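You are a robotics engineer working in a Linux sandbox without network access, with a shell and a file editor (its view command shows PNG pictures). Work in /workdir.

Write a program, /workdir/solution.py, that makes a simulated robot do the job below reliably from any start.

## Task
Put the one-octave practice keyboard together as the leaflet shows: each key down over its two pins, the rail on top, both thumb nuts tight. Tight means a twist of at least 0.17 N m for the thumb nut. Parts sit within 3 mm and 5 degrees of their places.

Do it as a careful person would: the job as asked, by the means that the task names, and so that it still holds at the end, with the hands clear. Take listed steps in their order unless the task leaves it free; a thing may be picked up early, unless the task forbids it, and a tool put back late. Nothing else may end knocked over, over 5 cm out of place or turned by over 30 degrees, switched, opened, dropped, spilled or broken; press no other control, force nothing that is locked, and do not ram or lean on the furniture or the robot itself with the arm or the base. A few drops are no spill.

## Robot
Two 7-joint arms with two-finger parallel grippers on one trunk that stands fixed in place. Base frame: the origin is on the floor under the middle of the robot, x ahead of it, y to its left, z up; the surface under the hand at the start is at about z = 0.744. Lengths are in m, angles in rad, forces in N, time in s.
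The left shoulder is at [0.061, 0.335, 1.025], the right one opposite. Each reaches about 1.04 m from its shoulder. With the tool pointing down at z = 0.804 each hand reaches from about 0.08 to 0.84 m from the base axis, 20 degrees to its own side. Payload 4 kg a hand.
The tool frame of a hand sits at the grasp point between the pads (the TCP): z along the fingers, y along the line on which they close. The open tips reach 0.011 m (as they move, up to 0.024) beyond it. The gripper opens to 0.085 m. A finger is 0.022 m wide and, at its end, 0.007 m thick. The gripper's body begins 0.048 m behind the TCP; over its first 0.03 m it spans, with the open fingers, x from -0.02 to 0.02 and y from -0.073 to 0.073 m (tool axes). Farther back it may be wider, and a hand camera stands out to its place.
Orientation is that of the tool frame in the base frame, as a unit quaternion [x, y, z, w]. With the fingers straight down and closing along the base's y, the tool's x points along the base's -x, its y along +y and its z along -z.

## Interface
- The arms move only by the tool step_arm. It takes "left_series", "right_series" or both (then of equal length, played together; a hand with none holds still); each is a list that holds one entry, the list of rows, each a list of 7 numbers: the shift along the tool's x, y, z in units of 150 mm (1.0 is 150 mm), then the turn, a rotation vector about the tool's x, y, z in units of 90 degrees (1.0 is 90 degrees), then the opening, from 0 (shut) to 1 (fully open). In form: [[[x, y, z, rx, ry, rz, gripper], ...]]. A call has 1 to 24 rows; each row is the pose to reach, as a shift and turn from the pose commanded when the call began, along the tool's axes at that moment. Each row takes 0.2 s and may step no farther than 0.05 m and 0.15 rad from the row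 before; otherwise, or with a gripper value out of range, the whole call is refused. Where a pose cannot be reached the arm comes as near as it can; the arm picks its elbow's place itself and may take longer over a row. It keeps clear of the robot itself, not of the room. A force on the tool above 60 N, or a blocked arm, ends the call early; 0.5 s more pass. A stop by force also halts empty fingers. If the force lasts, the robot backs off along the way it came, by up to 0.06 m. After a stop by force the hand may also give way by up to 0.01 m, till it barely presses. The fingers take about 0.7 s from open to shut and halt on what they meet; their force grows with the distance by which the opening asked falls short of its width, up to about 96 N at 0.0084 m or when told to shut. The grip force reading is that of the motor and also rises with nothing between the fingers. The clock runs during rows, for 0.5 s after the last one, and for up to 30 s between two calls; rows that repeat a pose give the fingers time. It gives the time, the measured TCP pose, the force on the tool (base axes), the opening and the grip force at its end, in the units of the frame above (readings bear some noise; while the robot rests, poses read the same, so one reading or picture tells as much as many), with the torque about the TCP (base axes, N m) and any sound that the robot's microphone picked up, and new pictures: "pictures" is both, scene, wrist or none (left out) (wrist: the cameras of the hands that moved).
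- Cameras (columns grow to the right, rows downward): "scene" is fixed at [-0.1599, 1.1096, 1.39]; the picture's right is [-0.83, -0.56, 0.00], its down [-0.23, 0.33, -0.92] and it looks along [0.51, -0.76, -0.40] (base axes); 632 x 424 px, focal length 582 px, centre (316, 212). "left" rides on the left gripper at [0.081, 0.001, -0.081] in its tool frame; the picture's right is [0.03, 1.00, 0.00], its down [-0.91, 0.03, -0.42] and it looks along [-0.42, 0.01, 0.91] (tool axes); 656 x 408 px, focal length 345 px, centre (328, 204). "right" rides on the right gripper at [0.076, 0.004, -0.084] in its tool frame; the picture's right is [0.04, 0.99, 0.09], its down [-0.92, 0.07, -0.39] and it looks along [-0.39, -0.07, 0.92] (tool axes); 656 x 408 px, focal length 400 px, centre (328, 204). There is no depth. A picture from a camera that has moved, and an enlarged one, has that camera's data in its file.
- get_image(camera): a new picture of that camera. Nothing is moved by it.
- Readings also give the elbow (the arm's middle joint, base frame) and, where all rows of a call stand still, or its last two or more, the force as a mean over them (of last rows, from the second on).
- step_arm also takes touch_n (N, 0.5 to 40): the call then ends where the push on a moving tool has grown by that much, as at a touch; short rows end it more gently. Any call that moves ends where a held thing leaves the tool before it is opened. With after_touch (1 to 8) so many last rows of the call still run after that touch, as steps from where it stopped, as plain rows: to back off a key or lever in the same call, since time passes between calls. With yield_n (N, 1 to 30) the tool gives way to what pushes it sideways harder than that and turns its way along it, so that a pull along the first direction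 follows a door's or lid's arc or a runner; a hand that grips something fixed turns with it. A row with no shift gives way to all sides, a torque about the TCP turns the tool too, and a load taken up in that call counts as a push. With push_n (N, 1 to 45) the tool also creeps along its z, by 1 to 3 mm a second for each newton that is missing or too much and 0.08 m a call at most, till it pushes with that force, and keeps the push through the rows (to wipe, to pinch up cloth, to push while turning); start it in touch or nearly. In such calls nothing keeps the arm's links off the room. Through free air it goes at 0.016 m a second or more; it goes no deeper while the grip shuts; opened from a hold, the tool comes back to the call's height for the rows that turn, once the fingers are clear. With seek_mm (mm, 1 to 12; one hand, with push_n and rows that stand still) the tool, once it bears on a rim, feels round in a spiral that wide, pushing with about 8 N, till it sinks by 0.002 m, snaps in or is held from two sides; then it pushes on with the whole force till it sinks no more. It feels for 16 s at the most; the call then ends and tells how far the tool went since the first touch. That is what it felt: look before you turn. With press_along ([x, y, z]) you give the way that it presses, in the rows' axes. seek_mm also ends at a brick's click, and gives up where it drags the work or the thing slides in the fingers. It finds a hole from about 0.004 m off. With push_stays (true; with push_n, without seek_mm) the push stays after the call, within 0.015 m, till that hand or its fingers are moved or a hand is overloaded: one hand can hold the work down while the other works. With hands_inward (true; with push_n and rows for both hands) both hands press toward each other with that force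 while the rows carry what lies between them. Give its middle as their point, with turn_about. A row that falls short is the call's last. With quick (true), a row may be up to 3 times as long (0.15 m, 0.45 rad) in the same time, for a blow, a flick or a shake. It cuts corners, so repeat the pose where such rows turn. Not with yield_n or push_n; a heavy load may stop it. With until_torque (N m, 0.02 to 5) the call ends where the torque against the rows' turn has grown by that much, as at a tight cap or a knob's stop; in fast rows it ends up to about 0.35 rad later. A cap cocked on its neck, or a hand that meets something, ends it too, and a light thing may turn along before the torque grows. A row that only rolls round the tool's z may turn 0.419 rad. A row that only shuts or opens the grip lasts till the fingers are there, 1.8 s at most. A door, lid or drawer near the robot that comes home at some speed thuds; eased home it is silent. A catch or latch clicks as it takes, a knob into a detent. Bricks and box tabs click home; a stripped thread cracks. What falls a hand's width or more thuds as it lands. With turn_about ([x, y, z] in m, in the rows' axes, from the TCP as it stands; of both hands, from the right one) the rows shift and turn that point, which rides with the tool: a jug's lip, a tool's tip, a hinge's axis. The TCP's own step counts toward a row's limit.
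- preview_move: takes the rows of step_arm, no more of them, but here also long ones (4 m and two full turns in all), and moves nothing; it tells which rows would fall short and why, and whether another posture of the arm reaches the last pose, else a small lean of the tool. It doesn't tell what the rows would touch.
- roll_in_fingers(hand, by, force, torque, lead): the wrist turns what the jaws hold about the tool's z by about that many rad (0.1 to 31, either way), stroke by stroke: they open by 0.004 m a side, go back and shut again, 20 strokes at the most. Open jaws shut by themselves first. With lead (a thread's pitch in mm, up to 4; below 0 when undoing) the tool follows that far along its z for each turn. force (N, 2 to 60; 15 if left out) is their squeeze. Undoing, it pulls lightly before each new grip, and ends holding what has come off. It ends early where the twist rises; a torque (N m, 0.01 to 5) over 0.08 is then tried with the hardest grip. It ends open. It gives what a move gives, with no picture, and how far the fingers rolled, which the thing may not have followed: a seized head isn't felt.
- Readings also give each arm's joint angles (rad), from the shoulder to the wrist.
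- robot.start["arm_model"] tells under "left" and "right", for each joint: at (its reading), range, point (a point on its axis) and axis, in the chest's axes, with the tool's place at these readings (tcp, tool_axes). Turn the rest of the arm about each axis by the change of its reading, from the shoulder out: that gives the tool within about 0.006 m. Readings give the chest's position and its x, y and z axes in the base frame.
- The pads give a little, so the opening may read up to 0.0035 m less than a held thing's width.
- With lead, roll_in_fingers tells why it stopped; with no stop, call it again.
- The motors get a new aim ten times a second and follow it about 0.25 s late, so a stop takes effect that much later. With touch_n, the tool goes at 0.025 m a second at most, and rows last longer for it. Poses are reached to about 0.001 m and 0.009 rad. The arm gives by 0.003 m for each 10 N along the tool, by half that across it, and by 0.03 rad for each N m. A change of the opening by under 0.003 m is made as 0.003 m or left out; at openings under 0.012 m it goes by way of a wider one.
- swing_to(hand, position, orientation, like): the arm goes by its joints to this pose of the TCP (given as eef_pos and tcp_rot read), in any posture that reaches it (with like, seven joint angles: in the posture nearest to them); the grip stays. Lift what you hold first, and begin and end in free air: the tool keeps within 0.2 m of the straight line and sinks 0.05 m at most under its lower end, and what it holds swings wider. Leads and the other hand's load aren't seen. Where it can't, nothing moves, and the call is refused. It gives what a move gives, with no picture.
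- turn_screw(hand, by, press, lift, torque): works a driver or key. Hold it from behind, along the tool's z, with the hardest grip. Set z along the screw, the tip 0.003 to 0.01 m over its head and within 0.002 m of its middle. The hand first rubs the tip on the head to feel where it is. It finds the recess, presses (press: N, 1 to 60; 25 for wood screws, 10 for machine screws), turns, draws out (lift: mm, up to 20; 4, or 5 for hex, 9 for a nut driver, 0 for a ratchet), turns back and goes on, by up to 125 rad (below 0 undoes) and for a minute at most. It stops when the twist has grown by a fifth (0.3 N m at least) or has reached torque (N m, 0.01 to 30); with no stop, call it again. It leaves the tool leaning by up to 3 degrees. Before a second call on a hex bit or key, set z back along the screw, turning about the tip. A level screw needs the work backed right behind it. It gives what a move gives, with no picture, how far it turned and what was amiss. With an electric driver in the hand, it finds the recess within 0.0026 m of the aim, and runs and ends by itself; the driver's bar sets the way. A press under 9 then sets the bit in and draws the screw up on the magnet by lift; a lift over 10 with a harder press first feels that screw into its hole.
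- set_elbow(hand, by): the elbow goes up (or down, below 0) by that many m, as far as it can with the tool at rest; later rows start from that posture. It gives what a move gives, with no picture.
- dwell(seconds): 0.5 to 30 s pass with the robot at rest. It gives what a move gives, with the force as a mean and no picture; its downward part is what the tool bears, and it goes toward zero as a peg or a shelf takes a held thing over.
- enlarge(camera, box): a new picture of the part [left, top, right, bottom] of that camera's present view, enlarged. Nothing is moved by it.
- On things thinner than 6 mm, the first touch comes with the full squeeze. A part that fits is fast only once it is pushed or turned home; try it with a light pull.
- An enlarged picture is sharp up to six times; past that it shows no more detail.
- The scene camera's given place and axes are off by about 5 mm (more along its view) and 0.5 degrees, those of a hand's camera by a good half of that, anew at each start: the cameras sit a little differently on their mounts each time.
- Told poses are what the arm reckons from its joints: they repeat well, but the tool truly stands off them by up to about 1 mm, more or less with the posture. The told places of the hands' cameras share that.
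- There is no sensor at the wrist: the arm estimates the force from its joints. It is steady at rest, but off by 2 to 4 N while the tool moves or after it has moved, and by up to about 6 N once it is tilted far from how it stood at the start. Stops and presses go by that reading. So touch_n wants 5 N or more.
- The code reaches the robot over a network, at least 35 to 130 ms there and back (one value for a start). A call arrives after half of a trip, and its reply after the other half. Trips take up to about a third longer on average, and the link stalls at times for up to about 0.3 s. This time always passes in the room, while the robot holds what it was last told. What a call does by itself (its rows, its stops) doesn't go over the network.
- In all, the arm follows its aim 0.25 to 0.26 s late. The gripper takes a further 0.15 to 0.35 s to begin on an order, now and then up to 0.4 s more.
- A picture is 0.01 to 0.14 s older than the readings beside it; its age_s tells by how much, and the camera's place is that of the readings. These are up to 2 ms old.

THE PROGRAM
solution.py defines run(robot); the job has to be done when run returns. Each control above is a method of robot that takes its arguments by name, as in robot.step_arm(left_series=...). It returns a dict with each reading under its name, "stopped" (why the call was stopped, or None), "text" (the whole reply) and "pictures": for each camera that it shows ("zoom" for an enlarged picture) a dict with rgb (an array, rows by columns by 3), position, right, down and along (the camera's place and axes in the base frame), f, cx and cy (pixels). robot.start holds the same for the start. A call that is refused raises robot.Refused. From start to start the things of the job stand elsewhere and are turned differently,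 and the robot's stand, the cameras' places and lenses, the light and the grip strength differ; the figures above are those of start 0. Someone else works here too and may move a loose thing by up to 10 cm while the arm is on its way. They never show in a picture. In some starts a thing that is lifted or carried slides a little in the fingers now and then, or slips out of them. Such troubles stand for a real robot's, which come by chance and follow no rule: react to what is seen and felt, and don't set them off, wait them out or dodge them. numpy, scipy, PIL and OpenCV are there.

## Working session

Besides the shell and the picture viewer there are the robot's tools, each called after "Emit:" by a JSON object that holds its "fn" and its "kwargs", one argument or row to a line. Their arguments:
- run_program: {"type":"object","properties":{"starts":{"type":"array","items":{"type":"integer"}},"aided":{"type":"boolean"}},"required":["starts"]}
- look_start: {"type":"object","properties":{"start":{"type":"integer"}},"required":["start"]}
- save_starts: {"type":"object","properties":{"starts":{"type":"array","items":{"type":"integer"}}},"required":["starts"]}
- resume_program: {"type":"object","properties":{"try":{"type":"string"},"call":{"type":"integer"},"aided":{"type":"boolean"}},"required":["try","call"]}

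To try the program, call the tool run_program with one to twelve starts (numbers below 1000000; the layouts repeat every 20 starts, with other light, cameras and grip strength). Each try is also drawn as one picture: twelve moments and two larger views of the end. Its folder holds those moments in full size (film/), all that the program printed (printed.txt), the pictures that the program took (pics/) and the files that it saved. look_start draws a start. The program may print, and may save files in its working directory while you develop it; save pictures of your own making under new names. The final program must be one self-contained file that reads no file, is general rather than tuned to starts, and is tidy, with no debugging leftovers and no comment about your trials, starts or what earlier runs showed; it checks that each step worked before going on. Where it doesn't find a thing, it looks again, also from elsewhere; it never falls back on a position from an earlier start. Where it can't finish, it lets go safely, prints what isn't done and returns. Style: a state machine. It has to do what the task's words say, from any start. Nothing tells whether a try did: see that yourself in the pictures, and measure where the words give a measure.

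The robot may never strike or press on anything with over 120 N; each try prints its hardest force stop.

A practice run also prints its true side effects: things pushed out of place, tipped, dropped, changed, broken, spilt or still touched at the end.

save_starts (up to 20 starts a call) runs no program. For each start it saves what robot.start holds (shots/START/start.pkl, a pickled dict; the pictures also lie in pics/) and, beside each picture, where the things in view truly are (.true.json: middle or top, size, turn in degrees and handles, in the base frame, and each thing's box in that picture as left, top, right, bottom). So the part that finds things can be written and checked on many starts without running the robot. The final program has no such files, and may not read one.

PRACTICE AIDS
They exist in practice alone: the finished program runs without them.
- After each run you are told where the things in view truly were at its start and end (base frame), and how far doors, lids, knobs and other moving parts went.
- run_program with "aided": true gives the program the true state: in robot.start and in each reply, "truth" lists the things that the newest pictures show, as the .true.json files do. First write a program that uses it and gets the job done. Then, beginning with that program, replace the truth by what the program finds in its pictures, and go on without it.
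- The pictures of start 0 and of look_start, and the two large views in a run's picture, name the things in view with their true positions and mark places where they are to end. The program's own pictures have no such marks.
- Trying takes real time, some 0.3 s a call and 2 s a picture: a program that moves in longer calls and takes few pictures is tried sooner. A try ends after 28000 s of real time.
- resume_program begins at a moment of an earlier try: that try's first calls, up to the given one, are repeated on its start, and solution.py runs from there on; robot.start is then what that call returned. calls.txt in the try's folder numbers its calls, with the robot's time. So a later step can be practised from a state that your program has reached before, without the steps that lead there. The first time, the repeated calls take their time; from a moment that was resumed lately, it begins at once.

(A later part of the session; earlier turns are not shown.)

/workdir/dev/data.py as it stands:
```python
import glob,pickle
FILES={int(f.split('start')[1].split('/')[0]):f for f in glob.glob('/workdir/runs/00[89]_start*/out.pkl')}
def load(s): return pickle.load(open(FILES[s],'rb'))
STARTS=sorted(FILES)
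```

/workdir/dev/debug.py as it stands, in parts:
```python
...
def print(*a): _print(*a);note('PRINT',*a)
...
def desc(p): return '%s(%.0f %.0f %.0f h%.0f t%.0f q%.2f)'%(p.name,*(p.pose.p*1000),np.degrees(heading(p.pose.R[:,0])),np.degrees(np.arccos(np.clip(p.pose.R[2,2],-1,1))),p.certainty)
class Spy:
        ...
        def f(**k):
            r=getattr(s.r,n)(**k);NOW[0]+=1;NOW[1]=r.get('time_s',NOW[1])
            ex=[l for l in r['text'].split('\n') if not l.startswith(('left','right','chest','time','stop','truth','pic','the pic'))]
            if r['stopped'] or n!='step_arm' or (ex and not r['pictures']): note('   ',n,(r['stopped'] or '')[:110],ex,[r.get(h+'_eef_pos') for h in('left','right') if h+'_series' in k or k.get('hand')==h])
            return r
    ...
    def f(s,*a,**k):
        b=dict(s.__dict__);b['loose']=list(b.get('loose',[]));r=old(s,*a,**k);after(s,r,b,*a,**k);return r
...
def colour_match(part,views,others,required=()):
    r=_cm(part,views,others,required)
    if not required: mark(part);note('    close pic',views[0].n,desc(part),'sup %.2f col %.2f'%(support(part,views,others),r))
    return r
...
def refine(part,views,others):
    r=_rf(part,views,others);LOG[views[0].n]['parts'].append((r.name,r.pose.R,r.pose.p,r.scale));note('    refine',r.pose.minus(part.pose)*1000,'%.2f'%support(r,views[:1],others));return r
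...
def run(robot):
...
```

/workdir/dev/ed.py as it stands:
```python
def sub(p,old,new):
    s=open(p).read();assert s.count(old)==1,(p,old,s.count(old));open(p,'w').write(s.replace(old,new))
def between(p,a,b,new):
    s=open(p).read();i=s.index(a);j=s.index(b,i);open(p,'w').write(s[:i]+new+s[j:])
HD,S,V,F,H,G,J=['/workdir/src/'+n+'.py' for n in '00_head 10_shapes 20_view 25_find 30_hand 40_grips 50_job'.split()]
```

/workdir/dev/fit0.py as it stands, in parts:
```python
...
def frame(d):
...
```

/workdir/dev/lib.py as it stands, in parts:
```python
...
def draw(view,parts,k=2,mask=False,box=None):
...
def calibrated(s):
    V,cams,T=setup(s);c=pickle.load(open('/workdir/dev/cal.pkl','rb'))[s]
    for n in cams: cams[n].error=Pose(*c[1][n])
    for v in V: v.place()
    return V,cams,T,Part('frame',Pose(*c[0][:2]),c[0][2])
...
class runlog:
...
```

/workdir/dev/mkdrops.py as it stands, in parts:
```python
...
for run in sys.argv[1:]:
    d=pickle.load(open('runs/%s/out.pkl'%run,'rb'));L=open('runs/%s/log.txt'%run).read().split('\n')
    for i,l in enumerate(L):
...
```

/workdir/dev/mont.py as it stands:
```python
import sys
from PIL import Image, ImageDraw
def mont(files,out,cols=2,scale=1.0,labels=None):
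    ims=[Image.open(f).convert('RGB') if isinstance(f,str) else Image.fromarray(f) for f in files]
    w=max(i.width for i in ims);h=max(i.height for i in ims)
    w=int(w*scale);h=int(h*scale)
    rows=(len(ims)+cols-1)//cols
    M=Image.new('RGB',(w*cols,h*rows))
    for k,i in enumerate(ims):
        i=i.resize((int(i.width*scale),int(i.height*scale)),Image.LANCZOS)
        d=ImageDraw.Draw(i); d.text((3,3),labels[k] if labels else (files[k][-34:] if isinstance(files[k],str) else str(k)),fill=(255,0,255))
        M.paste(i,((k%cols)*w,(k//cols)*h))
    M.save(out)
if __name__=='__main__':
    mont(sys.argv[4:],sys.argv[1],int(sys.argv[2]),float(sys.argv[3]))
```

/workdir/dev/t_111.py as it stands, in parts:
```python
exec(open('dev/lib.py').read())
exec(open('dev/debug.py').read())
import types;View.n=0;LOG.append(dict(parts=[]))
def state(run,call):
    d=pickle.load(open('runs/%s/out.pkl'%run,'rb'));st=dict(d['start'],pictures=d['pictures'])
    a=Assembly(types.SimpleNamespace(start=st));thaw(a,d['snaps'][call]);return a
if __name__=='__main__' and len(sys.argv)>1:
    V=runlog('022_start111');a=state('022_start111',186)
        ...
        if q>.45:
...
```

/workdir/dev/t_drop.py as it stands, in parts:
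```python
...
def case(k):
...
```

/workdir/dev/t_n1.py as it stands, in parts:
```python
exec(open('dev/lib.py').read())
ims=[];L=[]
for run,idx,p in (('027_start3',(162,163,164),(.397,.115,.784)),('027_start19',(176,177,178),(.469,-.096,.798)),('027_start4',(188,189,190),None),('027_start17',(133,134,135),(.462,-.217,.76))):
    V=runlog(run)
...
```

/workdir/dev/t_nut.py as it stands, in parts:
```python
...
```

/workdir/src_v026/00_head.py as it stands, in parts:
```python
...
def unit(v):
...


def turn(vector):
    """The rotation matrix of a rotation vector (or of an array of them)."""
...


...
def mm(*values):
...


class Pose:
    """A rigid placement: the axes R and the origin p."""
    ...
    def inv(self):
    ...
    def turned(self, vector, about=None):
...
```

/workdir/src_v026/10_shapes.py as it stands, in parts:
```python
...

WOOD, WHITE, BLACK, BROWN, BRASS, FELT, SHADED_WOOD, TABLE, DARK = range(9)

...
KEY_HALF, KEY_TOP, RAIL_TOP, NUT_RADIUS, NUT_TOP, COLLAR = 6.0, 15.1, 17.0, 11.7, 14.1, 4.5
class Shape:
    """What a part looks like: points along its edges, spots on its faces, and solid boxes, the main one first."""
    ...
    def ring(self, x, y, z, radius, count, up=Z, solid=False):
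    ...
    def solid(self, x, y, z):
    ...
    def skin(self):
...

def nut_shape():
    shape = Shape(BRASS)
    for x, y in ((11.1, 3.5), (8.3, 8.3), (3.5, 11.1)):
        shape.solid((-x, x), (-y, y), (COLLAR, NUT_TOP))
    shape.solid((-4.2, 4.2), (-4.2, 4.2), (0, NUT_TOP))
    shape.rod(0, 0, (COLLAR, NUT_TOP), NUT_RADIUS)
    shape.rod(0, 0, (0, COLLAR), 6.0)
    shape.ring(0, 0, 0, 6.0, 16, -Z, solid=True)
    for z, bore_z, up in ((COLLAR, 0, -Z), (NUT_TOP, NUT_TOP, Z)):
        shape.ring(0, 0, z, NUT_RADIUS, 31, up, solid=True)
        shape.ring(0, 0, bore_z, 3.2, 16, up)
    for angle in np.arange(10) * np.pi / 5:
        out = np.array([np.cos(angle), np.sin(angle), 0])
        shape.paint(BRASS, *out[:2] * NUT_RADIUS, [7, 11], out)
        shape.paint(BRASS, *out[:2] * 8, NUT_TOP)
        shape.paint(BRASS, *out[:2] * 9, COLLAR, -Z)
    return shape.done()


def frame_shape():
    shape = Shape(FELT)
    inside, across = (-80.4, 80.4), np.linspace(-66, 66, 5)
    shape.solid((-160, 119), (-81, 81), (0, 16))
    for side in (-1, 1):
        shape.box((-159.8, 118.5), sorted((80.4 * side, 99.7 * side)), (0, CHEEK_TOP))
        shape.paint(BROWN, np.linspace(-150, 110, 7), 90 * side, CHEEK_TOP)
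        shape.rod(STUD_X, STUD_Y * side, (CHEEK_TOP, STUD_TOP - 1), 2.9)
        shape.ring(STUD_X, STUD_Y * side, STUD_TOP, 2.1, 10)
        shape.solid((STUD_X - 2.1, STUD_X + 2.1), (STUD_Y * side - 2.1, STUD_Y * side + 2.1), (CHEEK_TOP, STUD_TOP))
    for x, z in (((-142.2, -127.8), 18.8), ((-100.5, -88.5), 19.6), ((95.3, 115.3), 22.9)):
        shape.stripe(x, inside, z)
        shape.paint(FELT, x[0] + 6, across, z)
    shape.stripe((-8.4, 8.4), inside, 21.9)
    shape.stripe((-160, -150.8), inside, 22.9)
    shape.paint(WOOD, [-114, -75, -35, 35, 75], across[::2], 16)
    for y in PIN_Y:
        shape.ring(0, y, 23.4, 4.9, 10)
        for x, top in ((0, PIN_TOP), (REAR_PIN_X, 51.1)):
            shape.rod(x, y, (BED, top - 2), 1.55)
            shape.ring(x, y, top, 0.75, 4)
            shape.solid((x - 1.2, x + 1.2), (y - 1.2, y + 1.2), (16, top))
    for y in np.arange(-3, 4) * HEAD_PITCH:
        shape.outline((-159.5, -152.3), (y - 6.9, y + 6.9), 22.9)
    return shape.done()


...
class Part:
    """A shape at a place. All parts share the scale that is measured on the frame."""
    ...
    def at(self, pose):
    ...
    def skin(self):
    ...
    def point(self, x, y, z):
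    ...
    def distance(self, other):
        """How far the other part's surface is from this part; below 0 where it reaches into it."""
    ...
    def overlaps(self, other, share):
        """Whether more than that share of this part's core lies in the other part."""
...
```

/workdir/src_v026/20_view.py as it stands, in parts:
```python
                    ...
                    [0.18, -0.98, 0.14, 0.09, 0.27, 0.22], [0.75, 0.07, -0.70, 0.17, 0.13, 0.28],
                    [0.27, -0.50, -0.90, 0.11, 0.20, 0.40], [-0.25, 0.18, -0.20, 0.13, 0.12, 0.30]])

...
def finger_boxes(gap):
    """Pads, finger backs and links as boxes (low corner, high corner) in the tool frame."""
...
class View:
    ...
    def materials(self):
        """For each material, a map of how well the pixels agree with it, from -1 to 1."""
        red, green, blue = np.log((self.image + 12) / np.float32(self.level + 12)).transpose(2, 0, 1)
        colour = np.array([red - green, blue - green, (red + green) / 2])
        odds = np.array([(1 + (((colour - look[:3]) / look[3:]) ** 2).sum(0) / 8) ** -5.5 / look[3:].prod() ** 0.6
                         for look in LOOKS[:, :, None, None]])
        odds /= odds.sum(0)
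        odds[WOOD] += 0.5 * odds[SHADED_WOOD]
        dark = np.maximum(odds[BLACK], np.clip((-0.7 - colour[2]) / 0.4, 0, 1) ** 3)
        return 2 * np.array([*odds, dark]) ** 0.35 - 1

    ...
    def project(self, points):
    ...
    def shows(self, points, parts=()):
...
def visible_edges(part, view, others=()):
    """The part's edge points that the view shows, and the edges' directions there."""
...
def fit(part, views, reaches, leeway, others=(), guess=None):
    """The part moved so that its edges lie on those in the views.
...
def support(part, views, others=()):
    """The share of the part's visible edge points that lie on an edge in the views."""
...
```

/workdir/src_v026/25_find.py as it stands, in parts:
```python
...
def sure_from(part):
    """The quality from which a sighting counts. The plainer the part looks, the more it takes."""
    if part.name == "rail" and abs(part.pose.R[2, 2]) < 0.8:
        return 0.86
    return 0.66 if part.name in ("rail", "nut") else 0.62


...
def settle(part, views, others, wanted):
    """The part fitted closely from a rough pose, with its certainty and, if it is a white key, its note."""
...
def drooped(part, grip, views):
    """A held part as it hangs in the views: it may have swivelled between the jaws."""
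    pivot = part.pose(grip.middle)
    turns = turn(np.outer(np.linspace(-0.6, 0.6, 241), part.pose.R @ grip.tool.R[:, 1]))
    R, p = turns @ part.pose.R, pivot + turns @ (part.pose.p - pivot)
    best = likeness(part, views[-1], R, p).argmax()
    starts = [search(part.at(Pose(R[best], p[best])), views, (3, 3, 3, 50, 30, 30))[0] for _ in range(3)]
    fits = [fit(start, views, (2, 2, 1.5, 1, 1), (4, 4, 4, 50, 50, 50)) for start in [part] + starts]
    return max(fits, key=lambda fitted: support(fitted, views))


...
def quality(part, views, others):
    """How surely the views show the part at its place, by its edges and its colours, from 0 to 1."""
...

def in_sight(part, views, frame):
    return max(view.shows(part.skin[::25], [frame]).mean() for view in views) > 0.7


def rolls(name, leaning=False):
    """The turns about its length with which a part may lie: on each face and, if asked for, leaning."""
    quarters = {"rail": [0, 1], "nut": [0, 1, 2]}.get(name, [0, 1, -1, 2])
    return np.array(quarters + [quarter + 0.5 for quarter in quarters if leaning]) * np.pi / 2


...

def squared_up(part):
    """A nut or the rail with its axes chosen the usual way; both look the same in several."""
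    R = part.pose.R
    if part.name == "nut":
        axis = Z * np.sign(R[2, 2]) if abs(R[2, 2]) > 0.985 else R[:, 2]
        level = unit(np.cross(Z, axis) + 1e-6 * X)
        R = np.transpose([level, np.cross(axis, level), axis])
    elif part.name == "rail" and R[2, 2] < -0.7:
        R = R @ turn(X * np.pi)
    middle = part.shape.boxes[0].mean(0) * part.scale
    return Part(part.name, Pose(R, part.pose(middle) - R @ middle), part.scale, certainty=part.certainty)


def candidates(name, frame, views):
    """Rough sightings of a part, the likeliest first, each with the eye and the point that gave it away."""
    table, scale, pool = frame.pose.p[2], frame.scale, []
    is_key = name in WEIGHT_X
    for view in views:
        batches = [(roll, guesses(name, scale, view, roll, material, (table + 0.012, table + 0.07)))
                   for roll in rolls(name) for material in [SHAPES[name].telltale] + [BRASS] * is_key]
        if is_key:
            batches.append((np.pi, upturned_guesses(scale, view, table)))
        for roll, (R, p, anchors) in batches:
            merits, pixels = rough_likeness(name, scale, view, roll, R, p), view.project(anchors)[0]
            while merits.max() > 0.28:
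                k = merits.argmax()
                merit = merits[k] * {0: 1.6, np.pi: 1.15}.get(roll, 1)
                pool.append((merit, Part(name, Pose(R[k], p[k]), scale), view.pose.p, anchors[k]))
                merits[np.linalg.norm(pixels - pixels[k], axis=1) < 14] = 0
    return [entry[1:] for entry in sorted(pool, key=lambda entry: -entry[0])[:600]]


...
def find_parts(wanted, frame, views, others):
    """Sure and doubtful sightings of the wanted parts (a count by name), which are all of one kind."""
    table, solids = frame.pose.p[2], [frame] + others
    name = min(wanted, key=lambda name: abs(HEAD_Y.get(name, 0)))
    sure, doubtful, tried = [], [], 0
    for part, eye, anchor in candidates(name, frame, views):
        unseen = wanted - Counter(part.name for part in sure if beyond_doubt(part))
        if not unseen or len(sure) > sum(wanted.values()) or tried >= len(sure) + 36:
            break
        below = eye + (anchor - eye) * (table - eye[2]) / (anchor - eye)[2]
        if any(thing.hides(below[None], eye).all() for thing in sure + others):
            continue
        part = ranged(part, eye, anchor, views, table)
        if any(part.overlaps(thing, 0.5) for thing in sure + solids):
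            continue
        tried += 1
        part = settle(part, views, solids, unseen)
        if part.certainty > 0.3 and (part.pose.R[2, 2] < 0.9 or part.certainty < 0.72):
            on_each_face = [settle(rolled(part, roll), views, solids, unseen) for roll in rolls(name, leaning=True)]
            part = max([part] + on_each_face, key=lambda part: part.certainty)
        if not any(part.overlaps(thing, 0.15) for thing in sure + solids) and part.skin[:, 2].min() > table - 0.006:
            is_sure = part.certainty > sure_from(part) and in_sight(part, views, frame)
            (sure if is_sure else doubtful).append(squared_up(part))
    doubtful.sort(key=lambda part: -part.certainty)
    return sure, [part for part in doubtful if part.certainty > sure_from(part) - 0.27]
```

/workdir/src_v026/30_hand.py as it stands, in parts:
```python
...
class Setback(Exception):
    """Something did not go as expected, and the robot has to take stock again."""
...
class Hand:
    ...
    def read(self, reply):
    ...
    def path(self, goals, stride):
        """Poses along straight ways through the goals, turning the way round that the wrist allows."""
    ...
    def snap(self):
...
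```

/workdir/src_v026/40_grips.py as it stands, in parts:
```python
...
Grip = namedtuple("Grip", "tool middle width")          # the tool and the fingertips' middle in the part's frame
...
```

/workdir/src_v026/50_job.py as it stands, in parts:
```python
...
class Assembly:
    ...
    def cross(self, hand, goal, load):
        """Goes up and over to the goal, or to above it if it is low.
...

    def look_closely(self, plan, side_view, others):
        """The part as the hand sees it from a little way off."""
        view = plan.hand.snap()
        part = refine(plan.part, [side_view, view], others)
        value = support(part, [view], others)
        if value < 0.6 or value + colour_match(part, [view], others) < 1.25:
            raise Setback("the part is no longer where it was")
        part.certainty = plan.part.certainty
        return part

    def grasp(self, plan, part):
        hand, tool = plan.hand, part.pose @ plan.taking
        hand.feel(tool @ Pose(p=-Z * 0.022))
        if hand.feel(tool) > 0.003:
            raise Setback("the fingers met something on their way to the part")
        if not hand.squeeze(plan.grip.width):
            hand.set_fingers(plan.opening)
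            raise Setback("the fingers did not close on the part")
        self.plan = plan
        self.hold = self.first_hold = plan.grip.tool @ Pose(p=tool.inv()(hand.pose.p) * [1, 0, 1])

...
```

```bash
cd /workdir && cat > dev/t_n2.py <<'E'
exec(open('dev/t_drop.py').read())
ims=[];best={}
for k in (74,82,91,106,67,73,112,7):
    a,V,T=case(k);N=[t for t in T if t['name']=='thumb nut'];f=a.frame
    if k==7: c=find_parts(Counter(['nut']),f,V,a.loose)[0][0].pose(Z*.007)
    else: c=np.array(min(N,key=lambda t:np.linalg.norm((t['centre']-a.last_seen)[:2]))['centre'])
    res=[]
    for R in Rotation.random(60,random_state=1).as_matrix():
        res.append(settle(Part('nut',Pose(R,c-R@Z*.007),f.scale),V,[f],['nut']))
    p=max(res,key=lambda p:p.certainty);best[k]=p.pose
    C=candidates('nut',f,V);rank=[i for i,(q,eye,an) in enumerate(C) if np.linalg.norm(np.cross(unit(an-eye),c-eye))<.008]
    print(k,desc(p),'sup %.2f'%support(p,V,[f]),'overlap',p.overlaps(f,.15),'n',len(C),'rank',rank[:6],'hits',sum(q.certainty>p.certainty-.06 for q in res))
    u=np.clip(V[1].project(c)[0],30,[626,378]).astype(int);ims.append(draw(V[1],[p],2.5,box=[u[0]-30,u[1]-30,u[0]+30,u[1]+30]))
mont(ims,'pics/a.png',8)
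E
python dev/t_n2.py
```

```text
74 nut(474 -95 801 h147 t132 q0.50) sup 0.73 overlap False n 82 rank [] hits 7
82 nut(403 114 784 h-93 t93 q0.84) sup 0.84 overlap False n 63 rank [] hits 4
91 nut(520 -55 784 h9 t89 q0.82) sup 0.82 overlap False n 59 rank [56, 57] hits 5
106 nut(541 -36 797 h-100 t51 q0.59) sup 0.76 overlap False n 47 rank [] hits 6
67 nut(462 -218 768 h-11 t178 q0.86) sup 0.86 overlap False n 30 rank [2, 3, 5, 6, 7, 9] hits 4
73 nut(467 -331 753 h-94 t179 q0.84) sup 0.84 overlap False n 69 rank [2, 3, 4, 5, 6, 10] hits 6
112 nut(621 -70 746 h21 t3 q0.77) sup 0.77 overlap False n 39 rank [0, 1, 4, 5, 6, 7] hits 9
7 nut(691 -213 760 h-140 t179 q0.91) sup 0.91 overlap False n 46 rank [3, 4, 5, 7, 8, 10] hits 2
```

View /workdir/pics/a.png

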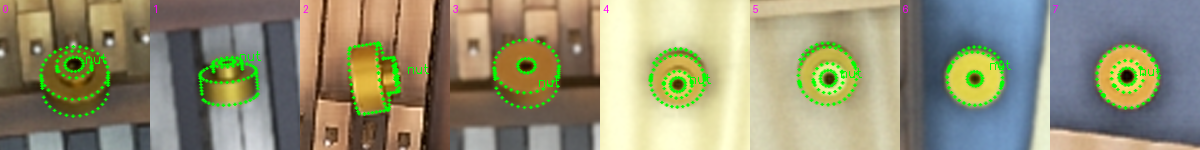

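```bash
cd /workdir && cat > dev/t_n3.py <<'E'
exec(open('dev/lib.py').read())
import re
def one(run):
    if not os.path.exists('runs/%s/log.txt'%run): return []
    V=runlog(run);out=[]
    for m in re.finditer(r'close pic (\d+) nut',open('runs/%s/log.txt'%run).read()):
        i=int(m[1]);W=[V[i-1],V[i]];p=W[1].parts[-1]
        q=p.at(p.pose.turned(p.pose.R[:,0]*np.pi,p.point(0,0,(COLLAR+NUT_TOP)/2)))
        a,b=(support(refine(x,W,[]),W) for x in(p,q));out.append((round(a-b,2),round(a,2),run[1:].replace('_start','/'),i))
    return out
from multiprocessing import Pool
with Pool(2) as p: R=sorted(sum(p.map(one,[r for r in sorted(os.listdir('runs')) if r>='022']),[]))
print(len(R));[print(*r) for r in R[:12]];print('median',R[len(R)//2])
E
python dev/t_n3.py; cat > dev/t_n4.py <<'E'
exec(open('dev/t_drop.py').read())
for k,c in ((74,(.472,-.095,.80)),(106,(.541,-.036,.803)),(82,(.397,.115,.793)),(91,(.52,-.062,.793))):
    a,V,T=case(k);v=V[1];u=v.project(np.array(c))[0].astype(int)
    P=v.image[u[1]-7:u[1]+8,u[0]-9:u[0]+10].reshape(-1,3);r,g,b=np.log((P+12)/(v.level+12)).T
    print(k,np.percentile([r-g,b-g,(r+g)/2],[25,50,75],axis=1).T.ravel(),v.materials[:,u[1]-7:u[1]+8,u[0]-9:u[0]+10].mean((1,2)))
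E
python dev/t_n4.py
```

```text
111
-0.03 0.8 25/1 247
-0.02 0.71 27/17 137
0.03 0.68 27/4 268
0.05 0.79 27/4 273
0.06 0.73 26/206 114
0.06 0.79 27/19 175
0.11 0.79 26/206 120
0.18 0.83 27/4 217
0.23 0.69 27/4 209
0.23 0.76 27/8 177
0.25 0.76 24/110 33
0.27 0.8 27/10 161
median (np.float64(0.34), np.float64(0.92), '25/1', 252)
74 [ 0.22  0.23  0.25 -0.95 -0.87 -0.82 -0.7  -0.59 -0.51] [ 0.48 -0.99 -0.98 -0.92 -0.11 -0.92  0.88 -0.96 -0.76]
106 [ 0.31  0.34  0.37 -0.77 -0.72 -0.6  -0.59 -0.42 -0.36] [ 0.47 -0.99 -0.96 -0.67 -0.3  -0.86  0.86 -0.94 -0.93]
82 [ 0.11  0.14  0.16 -0.8  -0.75 -0.63 -0.64 -0.34 -0.11] [ 0.19 -0.98 -0.95 -0.8   0.22 -0.91  0.35 -0.93 -0.76]
91 [ 0.28  0.3   0.31 -0.33 -0.25 -0.23 -0.75 -0.49 -0.35] [ 0.32 -0.96 -0.91  0.13 -0.57 -0.67  0.51 -0.89 -0.58]
```

```bash
cd /workdir && cat > dev/t_n5.py <<'E'
exec(open('dev/lib.py').read())
src=open('src/10_shapes.py').read();src=src[src.index('def nut_shape'):src.index('def frame_shape')]
C=[]
for run,i,flip in(('025_start1',247,1),('027_start17',137,1),('027_start19',175,1),('026_start206',114,0),('026_start206',120,0),('027_start4',273,0)):
    V=runlog(run);W=[V[i-1],V[i]];p=W[1].parts[-1];C.append((W,p.at(p.pose.turned(p.pose.R[:,0]*np.pi*flip,p.point(0,0,9.3)))))
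for COLLAR in(4,4.5,5,5.5):
  for r in(6,6.3,6.6,6.9):
    exec(src.replace('6.0',str(r)));sh=nut_shape()
    s=np.array([support(refine(Part('nut',p.pose,p.scale,sh),W,[]),W) for W,p in C]);print(COLLAR,r,s,'%.3f'%s.mean())
E
python dev/t_n5.py
```

```text
4 6 [0.78 0.72 0.7  0.63 0.69 0.68] 0.701
4 6.3 [0.91 0.85 0.86 0.65 0.73 0.77] 0.796
4 6.6 [0.92 0.88 0.87 0.66 0.74 0.79] 0.810
4 6.9 [0.83 0.85 0.84 0.69 0.74 0.79] 0.790
4.5 6 [0.83 0.72 0.73 0.73 0.79 0.79] 0.766
4.5 6.3 [0.94 0.87 0.87 0.75 0.85 0.87] 0.858
4.5 6.6 [0.94 0.89 0.89 0.77 0.87 0.87] 0.873
4.5 6.9 [0.88 0.86 0.85 0.78 0.85 0.85] 0.845
5 6 [0.85 0.75 0.78 0.74 0.83 0.81] 0.793
5 6.3 [0.93 0.88 0.85 0.77 0.84 0.86] 0.855
5 6.6 [0.95 0.89 0.88 0.79 0.87 0.84] 0.869
5 6.9 [0.87 0.85 0.83 0.8  0.85 0.83] 0.837
5.5 6 [0.85 0.76 0.74 0.71 0.76 0.71] 0.756
5.5 6.3 [0.92 0.88 0.82 0.75 0.76 0.73] 0.811
5.5 6.6 [0.94 0.89 0.85 0.75 0.76 0.75] 0.821
5.5 6.9 [0.83 0.82 0.8  0.74 0.74 0.7 ] 0.771
```

```bash
cd /workdir; python - <<'E'
exec(open('/workdir/dev/ed.py').read())
sub(S,"FELT, SHADED_WOOD, TABLE, DARK = range(9)","FELT, SHADED_WOOD, SHADED_BRASS, TABLE, DARK = range(10)")
sub(S,"(0, COLLAR), 6.0)","(0, COLLAR), 6.5)")
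sub(S,"shape.ring(0, 0, 0, 6.0,","shape.ring(0, 0, 0, 6.5,")
sub(S,"shape.solid((-4.2, 4.2), (-4.2, 4.2), (0, NUT_TOP))","shape.solid((-4.6, 4.6), (-4.6, 4.6), (0, NUT_TOP))")
sub(V,"[0.27, -0.50, -0.90, 0.11, 0.20, 0.40], [-0.25","[0.27, -0.50, -0.90, 0.11, 0.20, 0.40], [0.24, -0.85, -0.45, 0.09, 0.15, 0.22],\n                    [-0.25")
sub(V,"        odds[WOOD] += 0.5 * odds[SHADED_WOOD]\n","        odds[WOOD] += 0.5 * (odds[SHADED_WOOD] + odds[SHADED_BRASS])\n        odds[BRASS] += 0.5 * odds[SHADED_BRASS]\n")
between(F,"def rolls(","def squared_up(",'''def rolls(name):
    """The turns about its length with which a part lies on each of its faces."""
    return np.array({"rail": [0, 1], "nut": [0, 1, 2]}.get(name, [0, 1, -1, 2])) * np.pi / 2


def nut_turned(nut, R):
    """The nut with these axes, and with its head where it was."""
    head = mm(0, 0, (COLLAR + NUT_TOP) / 2) * nut.scale
    return nut.at(Pose(R, nut.pose(head) - R @ head))


def rolled(part, roll):
    """A key or the rail lying on another face, with its upper face where it was."""
    core, along = part.shape.boxes[0] * part.scale, part.pose.R[:, 0]
    across = unit(np.cross(Z, along))
    R = np.transpose([along, across, np.cross(along, across)]) @ turn(X * roll)
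    rise = (core[1] - core[0])[[np.abs(part.pose.R[2]).argmax(), np.abs(R[2]).argmax()]] @ [0.5, -0.5]
    return part.at(Pose(R, part.pose(core.mean(0)) - R @ core.mean(0) + Z * rise))


def ways_to_lie(part):
    """The part at its place on each of its faces, and leaning between them."""
    if part.name != "nut":
        return [rolled(part, roll + lean) for lean in (0, np.pi / 4) for roll in rolls(part.name)]
    eighths = [(0, 0), (0, 4), *itertools.product(range(8), (1, 2, 3))]
    return [nut_turned(part, turn(Z * yaw * np.pi / 4) @ turn(X * roll * np.pi / 4)) for yaw, roll in eighths]


''')
sub(F,'''        if part.certainty > 0.3 and (part.pose.R[2, 2] < 0.9 or part.certainty < 0.72):
            on_each_face = [settle(rolled(part, roll), views, solids, unseen) for roll in rolls(name, leaning=True)]
            part = max([part] + on_each_face, key=lambda part: part.certainty)
''','''        if part.certainty > 0.3 and (part.pose.R[2, 2] < 0.9 or part.certainty < 0.72 or name == "nut"):
            rivals = [settle(rival, views, solids, unseen) for rival in ways_to_lie(part)]
            part = max([part] + rivals, key=lambda part: part.certainty)
''')
E
grep -n "def squared_up" src/25_find.py; python dev/t_nut.py | awk '{print}' | cut -c1-150
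```

```text
176:def squared_up(part):
7 25/1:238 | q0.93 e999 t180 | q0.94 e999 t180 | q0.95 e999 t180 | q0.95 e999 t180 | q0.94 e999 t180 2s
8 25/1:250 | q0.93 e1 t0 | q0.93 e1 t0 | q0.93 e1 t0 | q0.93 e1 t0 | q0.94 e1 t0 2s
38 27/0:194 | q0.84 e0 t0 | q0.84 e0 t0 | q0.84 e0 t0 | q0.84 e0 t0 | q0.84 e0 t0 2s
39 27/0:211 | q0.93 e1 t0 | q0.93 e1 t0 | q0.92 e1 t0 | q0.92 e1 t0 | q0.93 e1 t0 2s
44 27/10:147 | q0.94 e1 t0 | q0.94 e1 t0 | q0.94 e1 t0 | q0.94 e1 t0 | q0.94 e0 t0 2s
45 27/10:159 | q0.94 e1 t0 | q0.93 e1 t0 | q0.93 e1 t0 | q0.94 e1 t0 | q0.94 e1 t0 2s
53 27/11:156 | q0.94 e1 t0 | q0.95 e1 t0 | q0.94 e1 t0 | q0.94 e1 t0 | q0.95 e1 t0 2s
54 27/11:168 | q0.89 e1 t0 | q0.89 e1 t0 | q0.88 e1 t0 | q0.88 e1 t0 | q0.89 e1 t0 2s
67 27/17:135 | q0.88 e2 t180 | q0.87 e2 t180 | q0.87 e2 t180 | q0.87 e2 t180 | q0.87 e2 t180 2s
73 27/19:166 | q0.86 e1 t180 | q0.86 e1 t180 | q0.85 e1 t180 | q0.85 e1 t180 | q0.85 e1 t180 2s
74 27/19:178 | - | q0.80 e4 t133 | q0.77 e4 t133 | - | - 3s
81 27/3:147 | q0.93 e0 t0 | q0.92 e2 t11 | q0.94 e1 t0 | q0.94 e0 t0 | q0.92 e0 t0 2s
82 27/3:164 | - | - | q0.84 e1 t93 | q0.86 e1 t93 | q0.82 e1 t93 5s
90 27/4:190 | q0.94 e1 t11 | q0.94 e1 t11 | q0.93 e1 t0 | q0.94 e1 t12 | q0.93 e1 t0 2s
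91 27/4:212 | q0.85 e1 t89 | q0.84 e1 t89 | q0.85 e1 t89 | q0.86 e1 t89 | q0.82 e1 t89 3s
97 27/7:167 | q0.90 e2 t0 | q0.88 e2 t0 | q0.88 e2 t0 | q0.87 e2 t0 | q0.89 e2 t0 2s
98 27/7:184 | q0.82 e1 t0 | q0.81 e1 t0 | q0.84 e1 t0 | q0.83 e1 t0 | q0.84 e1 t0 2s
105 27/8:148 | q0.86 e2 t0 | q0.86 e2 t0 | q0.84 e2 t0 | q0.86 e2 t0 | q0.84 e2 t0 2s
106 27/8:160 | q0.76 e3 t53 | q0.76 e3 t54 | q0.73 e3 t57 | q0.75 e3 t54 | q0.76 e3 t54 3s
112 27/9:155 | q0.76 e2 t0 | q0.76 e2 t0 | q0.74 e2 t0 | q0.75 e2 t0 | q0.77 e2 t0 2s
113 27/9:172 | q0.86 e1 t0 | q0.86 e1 t0 | q0.86 e1 t0 | q0.86 e2 t0 | q0.86 e2 t0 2s
```

```bash
cd /workdir && python - <<'E'
exec(open('/workdir/dev/ed.py').read())
sub(F,"while merits.max() > 0.28:","while merits.max() > (0.2 if name == \"nut\" else 0.28):")
sub(F,"> 0.985 else","> 0.9999 else")
E
python dev/t_nut.py 74 82 91 106 38 53 54 97 98 105 112 113 | cut -c1-150; cat > dev/t_n6.py <<'E'
exec(open('dev/lib.py').read())
def one(s):
    V,cams,T,f=calibrated(s);W=[v for v in V if v.hand=='right' and v.tag in('survey','extra','find')];t=time.time()
    L=find_parts(Counter(['black']*5),f,W,[])[0];t=time.time()
    S,D=find_parts(Counter(['nut']*2),f,W,L)
    return '%d:'%s+','.join('q%.2f t%.0f'%(p.certainty,np.degrees(np.arccos(np.clip(p.pose.R[2,2],-1,1)))) for p in S)+''.join(' d%.2f'%p.certainty for p in D[:1])+' %.0fs |'%(time.time()-t)
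from multiprocessing import Pool
with Pool(2) as p: print(*p.map(one,STARTS))
E
python dev/t_n6.py
```

```text
74 27/19:178 | q0.78 e4 t134 | q0.79 e4 t134 | q0.80 e4 t134 | q0.77 e4 t134 | q0.78 e4 t133 10s
82 27/3:164 | q0.84 e1 t93 | q0.84 e1 t93 | q0.84 e1 t93 | q0.84 e1 t93 | q0.81 e1 t93 8s
91 27/4:212 | q0.83 e1 t89 | q0.85 e1 t89 | q0.85 e1 t89 | q0.82 e1 t89 | q0.83 e1 t89 2s
106 27/8:160 | q0.75 e3 t53 | q0.74 e3 t54 | q0.75 e3 t55 | q0.74 e3 t54 | q0.76 e3 t53 8s
38 27/0:194 | q0.84 e1 t6 | q0.84 e0 t1 | q0.84 e0 t1 | q0.86 e1 t8 | q0.83 e1 t5 2s
53 27/11:156 | q0.94 e1 t1 | q0.94 e1 t0 | q0.94 e1 t0 | q0.94 e1 t1 | q0.94 e1 t3 2s
54 27/11:168 | q0.88 e1 t4 | q0.88 e1 t2 | q0.89 e1 t2 | q0.89 e1 t5 | q0.89 e1 t2 2s
97 27/7:167 | q0.90 e2 t6 | q0.88 e2 t1 | q0.88 e2 t5 | q0.89 e2 t4 | q0.89 e2 t7 2s
98 27/7:184 | q0.82 e1 t2 | q0.81 e1 t5 | q0.83 e2 t6 | q0.82 e1 t1 | q0.82 e2 t8 2s
105 27/8:148 | q0.86 e2 t0 | q0.84 e2 t2 | q0.85 e2 t4 | q0.84 e2 t1 | q0.85 e2 t1 2s
112 27/9:155 | q0.75 e2 t5 | q0.77 e2 t1 | q0.78 e2 t1 | q0.80 e2 t2 | q0.75 e2 t2 4s
113 27/9:172 | q0.86 e1 t7 | q0.87 e1 t4 | q0.87 e1 t7 | q0.87 e1 t6 | q0.87 e1 t4 2s
0:q0.93 t2,q0.87 t4 3s | 1:q0.89 t0,q0.92 t3 4s | 2:q0.85 t1,q0.80 t1,q0.69 t63 5s | 3:q0.88 t0,q0.87 t3 4s | 4:q0.86 t14,q0.92 t1 3s | 5:q0.93 t1,q0.90 t3 4s | 6:q0.86 t4,q0.84 t90 3s | 7:q0.83 t3,q0.83 t0 3s | 8:q0.84 t2,q0.82 t1 4s | 9:q0.77 t3,q0.75 t3,q0.67 t115 5s | 10:q0.91 t2,q0.91 t2 3s | 11:q0.90 t1,q0.95 t3 4s | 12:q0.93 t1,q0.93 t4 4s | 13:q0.79 t3,q0.81 t6,q0.79 t130 5s | 14:q0.80 t2,q0.76 t51 d0.63 19s | 15:q0.93 t1,q0.93 t0 4s | 16:q0.93 t1,q0.93 t1 4s | 17:q0.87 t2,q0.81 t2 4s | 18:q0.85 t1,q0.83 t1 4s | 19:q0.86 t0,q0.84 t0 4s | 40:q0.87 t2,q0.94 t1 3s | 42:q0.90 t0,q0.83 t2 4s |
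```

```bash
cd /workdir && cat > dev/t_n7.py <<'E'
exec(open('dev/lib.py').read())
ims=[]
for s in(2,9,13,14):
    V,cams,T,f=calibrated(s);W=[v for v in V if v.hand=='right' and v.tag in('survey','extra','find')]
    L=find_parts(Counter(['black']*5),f,W,[])[0]
    for p in find_parts(Counter(['nut']*3),f,W,L)[0]:
        if p.pose.R[2,2]<.95:
            print(s,(p.pose.p-Z*f.pose.p[2])*1000,'%.2f'%p.certainty,np.array([quality(p,[v],[f]) for v in W]))
            v=max(W,key=lambda v:quality(p,[v],[f]));u=np.clip(v.project(p.pose.p)[0],30,[626,378]).astype(int);ims.append(draw(v,[p],2.5,box=[u[0]-30,u[1]-30,u[0]+30,u[1]+30]))
mont(ims,'pics/a.png',8)
E
python dev/t_n7.py
```

```text
2 [564.36 394.38   4.21] 0.78 [0.78 0.   0.   0.   0.  ]
2 [565.42 242.12  35.35] 0.67 [0.64 0.58 0.   0.   0.  ]
9 [432.06 326.87   4.01] 0.72 [0.71 0.   0.   0.   0.  ]
9 [463.42 284.41   8.03] 0.78 [0.78 0.   0.   0.   0.  ]
13 [395.81 398.45  39.68] 0.78 [0.78 0.   0.   0.   0.  ]
13 [403.64 274.38  46.39] 0.66 [0.67 0.   0.   0.   0.  ]
14 [376.21 404.69   0.97] 0.72 [0.71 0.   0.   0.   0.  ]
14 [578.75 377.15  17.04] 0.74 [0.73 0.   0.   0.   0.  ]
```

View /workdir/pics/a.png

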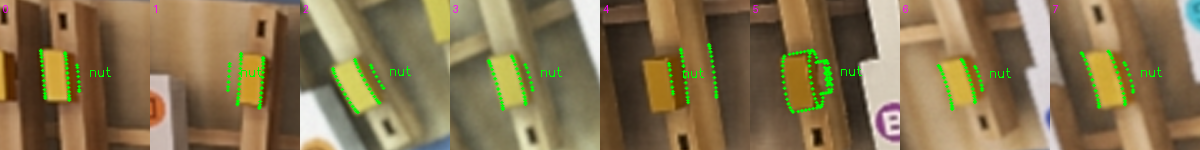

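```bash
cd /workdir && python - <<'E'
exec(open('/workdir/dev/ed.py').read())
sub(F,'''    return 0.66 if part.name in ("rail", "nut") else 0.62
''','''    if part.name == "nut" and abs(part.pose.R[2, 2]) < 0.9:
        return 0.72
    return 0.66 if part.name in ("rail", "nut") else 0.62
''')
between(F,"def in_sight(","def rolls(",'''def in_sight(part, views, frame):
    """Whether enough of the part shows. A nut takes two views: in one, a key's weight can look like it."""
    return sum(view.shows(part.skin[::25], [frame]).mean() > 0.7 for view in views) > (part.name == "nut")


''')
between(F,"def ways_to_lie(","        level = unit(",'''def settle_any_way(part, views, others, wanted):
    """The best fit of the part at its place, on whichever face it lies or leans."""
    if part.name == "nut":
        angles = np.array([(0, 0), (0, 4), *itertools.product(range(8), (1, 2, 3))]) * np.pi / 4
        rivals = [nut_turned(part, turn(Z * yaw) @ turn(X * roll)) for yaw, roll in angles]
    else:
        rivals = [rolled(part, roll + lean) for lean in (0, np.pi / 4) for roll in rolls(part.name)]
    return max([part] + [settle(rival, views, others, wanted) for rival in rivals], key=lambda part: part.certainty)


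def squared_up(part, lean=0.17):
    """A nut or the rail with its axes chosen the usual way. A nut that leans less than that lies flat."""
    R = part.pose.R
    if part.name == "nut":
        axis = Z * np.sign(R[2, 2]) if abs(R[2, 2]) > np.cos(lean) else R[:, 2]
''')
sub(F,'''            rivals = [settle(rival, views, solids, unseen) for rival in ways_to_lie(part)]
            part = max([part] + rivals, key=lambda part: part.certainty)
        if not any(part.overlaps(thing, 0.15) for thing in sure + solids) and part.skin[:, 2].min() > table - 0.006:
''','''            part = settle_any_way(part, views, solids, unseen)
        height = part.skin[:, 2].min() - table
        rests = height > -0.006 and (height < 0.045 or frame.distance(part) < 0.01)
        if rests and not any(part.overlaps(thing, 0.15) for thing in sure + solids):
''')
between(J,"    def look_closely(","    def grasp(",'''    def look_closely(self, plan, side_view, others):
        """The part as the hand sees it from a little way off."""
        views = [side_view, plan.hand.snap()]
        part = refine(plan.part, views, others)
        if part.name == "nut":
            rival = settle_any_way(part, views, others, ["nut"])
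            if rival.certainty > max(quality(part, views, others) + 0.08, sure_from(rival)):
                self.loose.append(squared_up(rival, lean=0.05))
                raise Setback("the nut lies otherwise than it seemed")
        value = support(part, views[1:], others)
        if value < 0.6 or value + colour_match(part, views[1:], others) < 1.25:
            raise Setback("the part is no longer where it was")
        part.certainty = plan.part.certainty
        return part

''')
E
cat > dev/t_n8.py <<'E'
exec(open('dev/lib.py').read())
import re
tl=lambda p:round(np.degrees(np.arccos(np.clip(p.pose.R[2,2],-1,1))))
def one(run):
    if not os.path.exists('runs/%s/log.txt'%run): return []
    V=runlog(run);out=[]
    for i,e in enumerate(V.d['log']):
      if e['tag'].startswith('TAKE') and 'nut' in e['tag'] and not V.d['log'][i-1]['tag'].startswith('TAKE') and e['parts']:
        W=[V[i],V[i+1]];p=refine(W[0].parts[-1],W,[]);r=settle_any_way(p,W,[],['nut']);q=quality(p,W,[])
        out.append((round(r.certainty-q,2),round(r.certainty,2),tl(p),tl(r),run[1:].replace('_start','/'),i))
    return out
from multiprocessing import Pool
with Pool(2) as p: R=sorted(sum(p.map(one,[r for r in sorted(os.listdir('runs')) if r>='024']),[]))[::-1]
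print(len(R));[print(*r) for r in R[:22]];print('median',R[len(R)//2])
E
python dev/t_n8.py
```

```text
104
0.87 0.92 99 0 27/19 418
0.73 0.82 152 1 27/19 357
0.46 0.52 66 103 27/19 597
0.45 0.6 79 179 27/19 235
0.44 0.49 91 77 27/3 178
0.33 0.9 101 92 27/4 244
0.32 0.74 111 115 27/19 500
0.31 0.62 132 74 27/19 477
0.29 0.93 0 12 27/4 198
0.27 0.92 0 10 27/4 203
0.22 0.57 133 71 27/19 561
0.21 0.9 0 14 27/4 208
0.21 0.56 50 101 27/19 296
0.2 0.9 0 180 27/17 136
0.2 0.55 50 73 27/3 284
0.15 0.95 0 180 25/1 246
0.14 0.93 0 6 27/10 160
0.11 0.9 0 179 27/19 174
0.07 0.13 87 121 27/3 213
0.06 0.83 53 55 27/8 176
0.06 0.82 88 90 26/206 113
0.04 0.84 107 105 27/4 227
median (np.float64(0.0), np.float64(0.93), 0, 0, '24/13', 26)
```

```bash
cd /workdir && python - <<'E'
exec(open('/workdir/dev/ed.py').read())
sub(F,'''        height = part.skin[:, 2].min() - table
        rests = height > -0.006 and (height < 0.045 or frame.distance(part) < 0.01)
        if rests and not any(part.overlaps(thing, 0.15) for thing in sure + solids):
''','''        if can_lie_there(part, frame, sure + solids):
''')
sub(F,"def rolls(",'''def can_lie_there(part, frame, solids):
    """Whether the part is neither in the table, nor in the air, nor in something else."""
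    height = part.skin[:, 2].min() - frame.pose.p[2]
    borne = height > -0.006 and (height < 0.045 or frame.distance(part) < 0.01)
    return borne and not any(part.overlaps(thing, 0.15) for thing in solids)


def rolls(''')
sub(J,'''            if rival.certainty > max(quality(part, views, others) + 0.08, sure_from(rival)):
''','''            better = rival.certainty > max(quality(part, views, others) + 0.08, sure_from(rival))
            if better and can_lie_there(rival, self.frame, others):
''')
E
cat > dev/t_h2.py <<'E'
exec(open('dev/lib.py').read())
for run in sorted(os.listdir('runs')):
  if run>='026':
    V=runlog(run);Lg=V.d['log']
    for i,e in enumerate(Lg[:-2]):
      if e['tag'].startswith('HAND_OVER') and not Lg[i-1]['tag'].startswith('HAND_OVER') and Lg[i+2]['tag'].startswith('HAND_OVER'):
        g,t=V[i],V[i+2];p=g.parts[-1];sh=Shape(BLACK);sh.boxes=finger_boxes(g.gap);h=Part('hand',g.tool,1.,sh)
        r=np.array([support(p,[t]),support(p,[t],[h]),support(p,[g,t],[h]),colour_match(p,[t],[]),colour_match(p,[t],[h])])
        if r[0]<.72 or r[3]<.8:print(run,i,p.name,r,len(visible_edges(p,t,[h])[0]))
E
python dev/t_h2.py
```

```text
026_start202 121 black [0.71 0.71 0.76 1.   1.  ] 164
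026_start205 76 A [0.7  0.7  0.75 1.   1.  ] 181
027_start0 151 black [0.66 0.66 0.72 1.   1.  ] 188
027_start0 183 rail [0.67 0.67 0.74 0.99 0.99] 88
027_start15 79 D [0.46 0.46 0.52 1.   1.  ] 143
027_start15 87 D [0.56 0.54 0.71 1.   1.  ] 95
027_start15 95 D [0.54 0.56 0.7  1.   1.  ] 98
027_start15 103 D [0.5  0.5  0.67 1.   1.  ] 95
027_start16 62 black [0.45 0.45 0.51 1.   1.  ] 190
027_start17 29 D [0.71 0.72 0.75 1.   1.  ] 186
027_start7 142 black [0.7  0.7  0.75 1.   1.  ] 188
027_start7 156 rail [0.71 0.75 0.75 1.   1.  ] 90
```

```bash
cd /workdir && python - <<'E'
s=open('dev/t_h2.py').read()
i=s.index("        r=np.array")
s=s[:i]+'''        q=fit(p,[t],(1.5,1,.7),(1,1,1,15,15,15));r=np.array([support(p,[t]),support(q,[t])]);c=t.tool(Z*.06)
        if r[0]<.72:print(run,i,p.name,r,t.tool.R.T@((q.pose@p.pose.inv())(c)-c)*1000)
'''
open('dev/t_h2.py','w').write(s)
E
python dev/t_h2.py
```

```text
026_start202 121 black [0.71 0.81] [-0.28  0.03 -0.07]
026_start205 76 A [0.7 0.7] [-0.03  0.12  0.05]
027_start0 151 black [0.66 0.72] [ 0.19  0.13 -0.48]
027_start0 183 rail [0.67 0.66] [ 0.03 -0.01  0.43]
027_start15 79 D [0.46 0.48] [-0.09  0.06  0.42]
027_start15 87 D [0.56 0.72] [-1.67 -0.03  0.33]
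027_start15 95 D [0.54 0.54] [ 0.47 -0.   -0.6 ]
027_start15 103 D [0.5  0.57] [-0.71 -0.02 -0.95]
027_start16 62 black [0.45 0.42] [ 0.09  0.08 -0.08]
027_start17 29 D [0.71 0.79] [ 0.08  0.03 -0.87]
027_start7 142 black [0.7  0.69] [ 0.05 -0.08 -0.1 ]
027_start7 156 rail [0.71 0.74] [ 0.14 -0.01 -0.45]
```

```bash
cd /workdir && cat > dev/t_h3.py <<'E'
exec(open('dev/lib.py').read())
ims=[]
for run,i in(('027_start15',79),('027_start15',95),('027_start16',62)):
    V=runlog(run);p=V[i].parts[-1];ims.append(draw(V[i+2],[p],1.3,box=[220,0,460,400]))
mont(ims,'pics/a.png',3)
E
python dev/t_h3.py
```

```text
(no output)
```

View /workdir/pics/a.png

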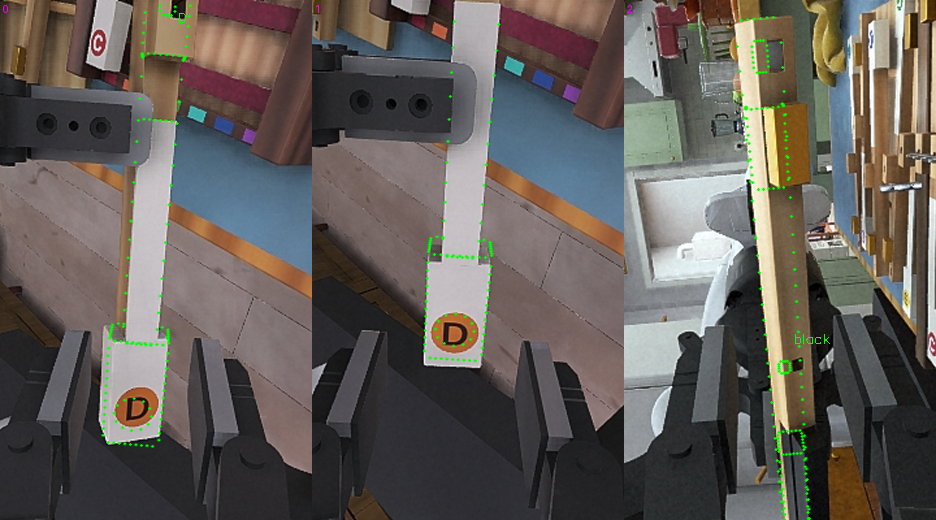

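```bash
cd /workdir && python - <<'E'
exec(open('/workdir/dev/ed.py').read())
sub(F,"views, (3, 3, 3, 50, 30, 30))[0] for _ in range(3)]","views, (3, 3, 3, 200, 30, 30))[0] for _ in range(6)]")
sub(F,"(4, 4, 4, 50, 50, 50)) for start","(4, 4, 4, 150, 50, 50)) for start")
E
cat > dev/t_h2.py <<'E'
exec(open('dev/lib.py').read())
import re
n=0;D=[]
for run in sorted(os.listdir('runs')):
  if run>='026':
    V=runlog(run);Lg=V.d['log'];SN=[s for s in V.d['snaps'].values() if s['state']=='HAND_OVER'];k=-1
    for i,e in enumerate(Lg[:-2]):
      if e['tag'].startswith('HAND_OVER') and not Lg[i-1]['tag'].startswith('HAND_OVER') and Lg[i+2]['tag'].startswith('HAND_OVER'):
        g,f,t=V[i:i+3];p=g.parts[-1];p0=g.parts[0];tool=p0.pose.inv()@g.tool
        d=drooped(p0,Grip(tool,tool(Z*.024),0),[g,f]);q=refine(d,[f,t],[])
        r=np.array([support(p,[t]),support(q,[t])]);c=t.tool(Z*.06);dv=t.tool.R.T@((q.pose@p.pose.inv())(c)-c)*1000;D.append([*r,*dv])
        if r.min()<.68 or abs(dv).max()>1.5:print(run,i,p.name,r,dv)
print(len(D),np.mean(D,0),np.std(D,0))
E
python dev/t_h2.py
```

```text
026_start213 109 rail [0.81 0.81] [-0.1   0.14 -3.39]
027_start0 151 black [0.66 0.65] [0.03 0.08 0.08]
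027_start0 183 rail [0.67 0.62] [-0.61 -0.01  1.84]
027_start15 79 D [0.46 0.8 ] [-0.21 -0.32  2.22]
027_start15 87 D [0.56 0.76] [-2.23  0.02  1.06]
027_start15 95 D [0.54 0.73] [-2.38  0.04 -1.3 ]
027_start15 103 D [0.5  0.67] [-2.11  0.52 -0.26]
027_start16 62 black [0.45 0.6 ] [-0.26  5.05  1.35]
027_start19 155 rail [0.79 0.83] [-0.01 -0.08 -1.99]
027_start7 156 rail [0.71 0.7 ] [ 0.75 -0.05 -3.35]
027_start8 52 E [0.8  0.67] [-0.05 -0.61  0.4 ]
027_start8 84 black [0.75 0.81] [ 0.71 -0.1  -1.55]
027_start9 103 black [0.73 0.79] [ 0.85 -0.24 -2.28]
55 [ 0.78  0.81 -0.1   0.08 -0.19] [0.11 0.07 0.62 0.7  1.04]
```

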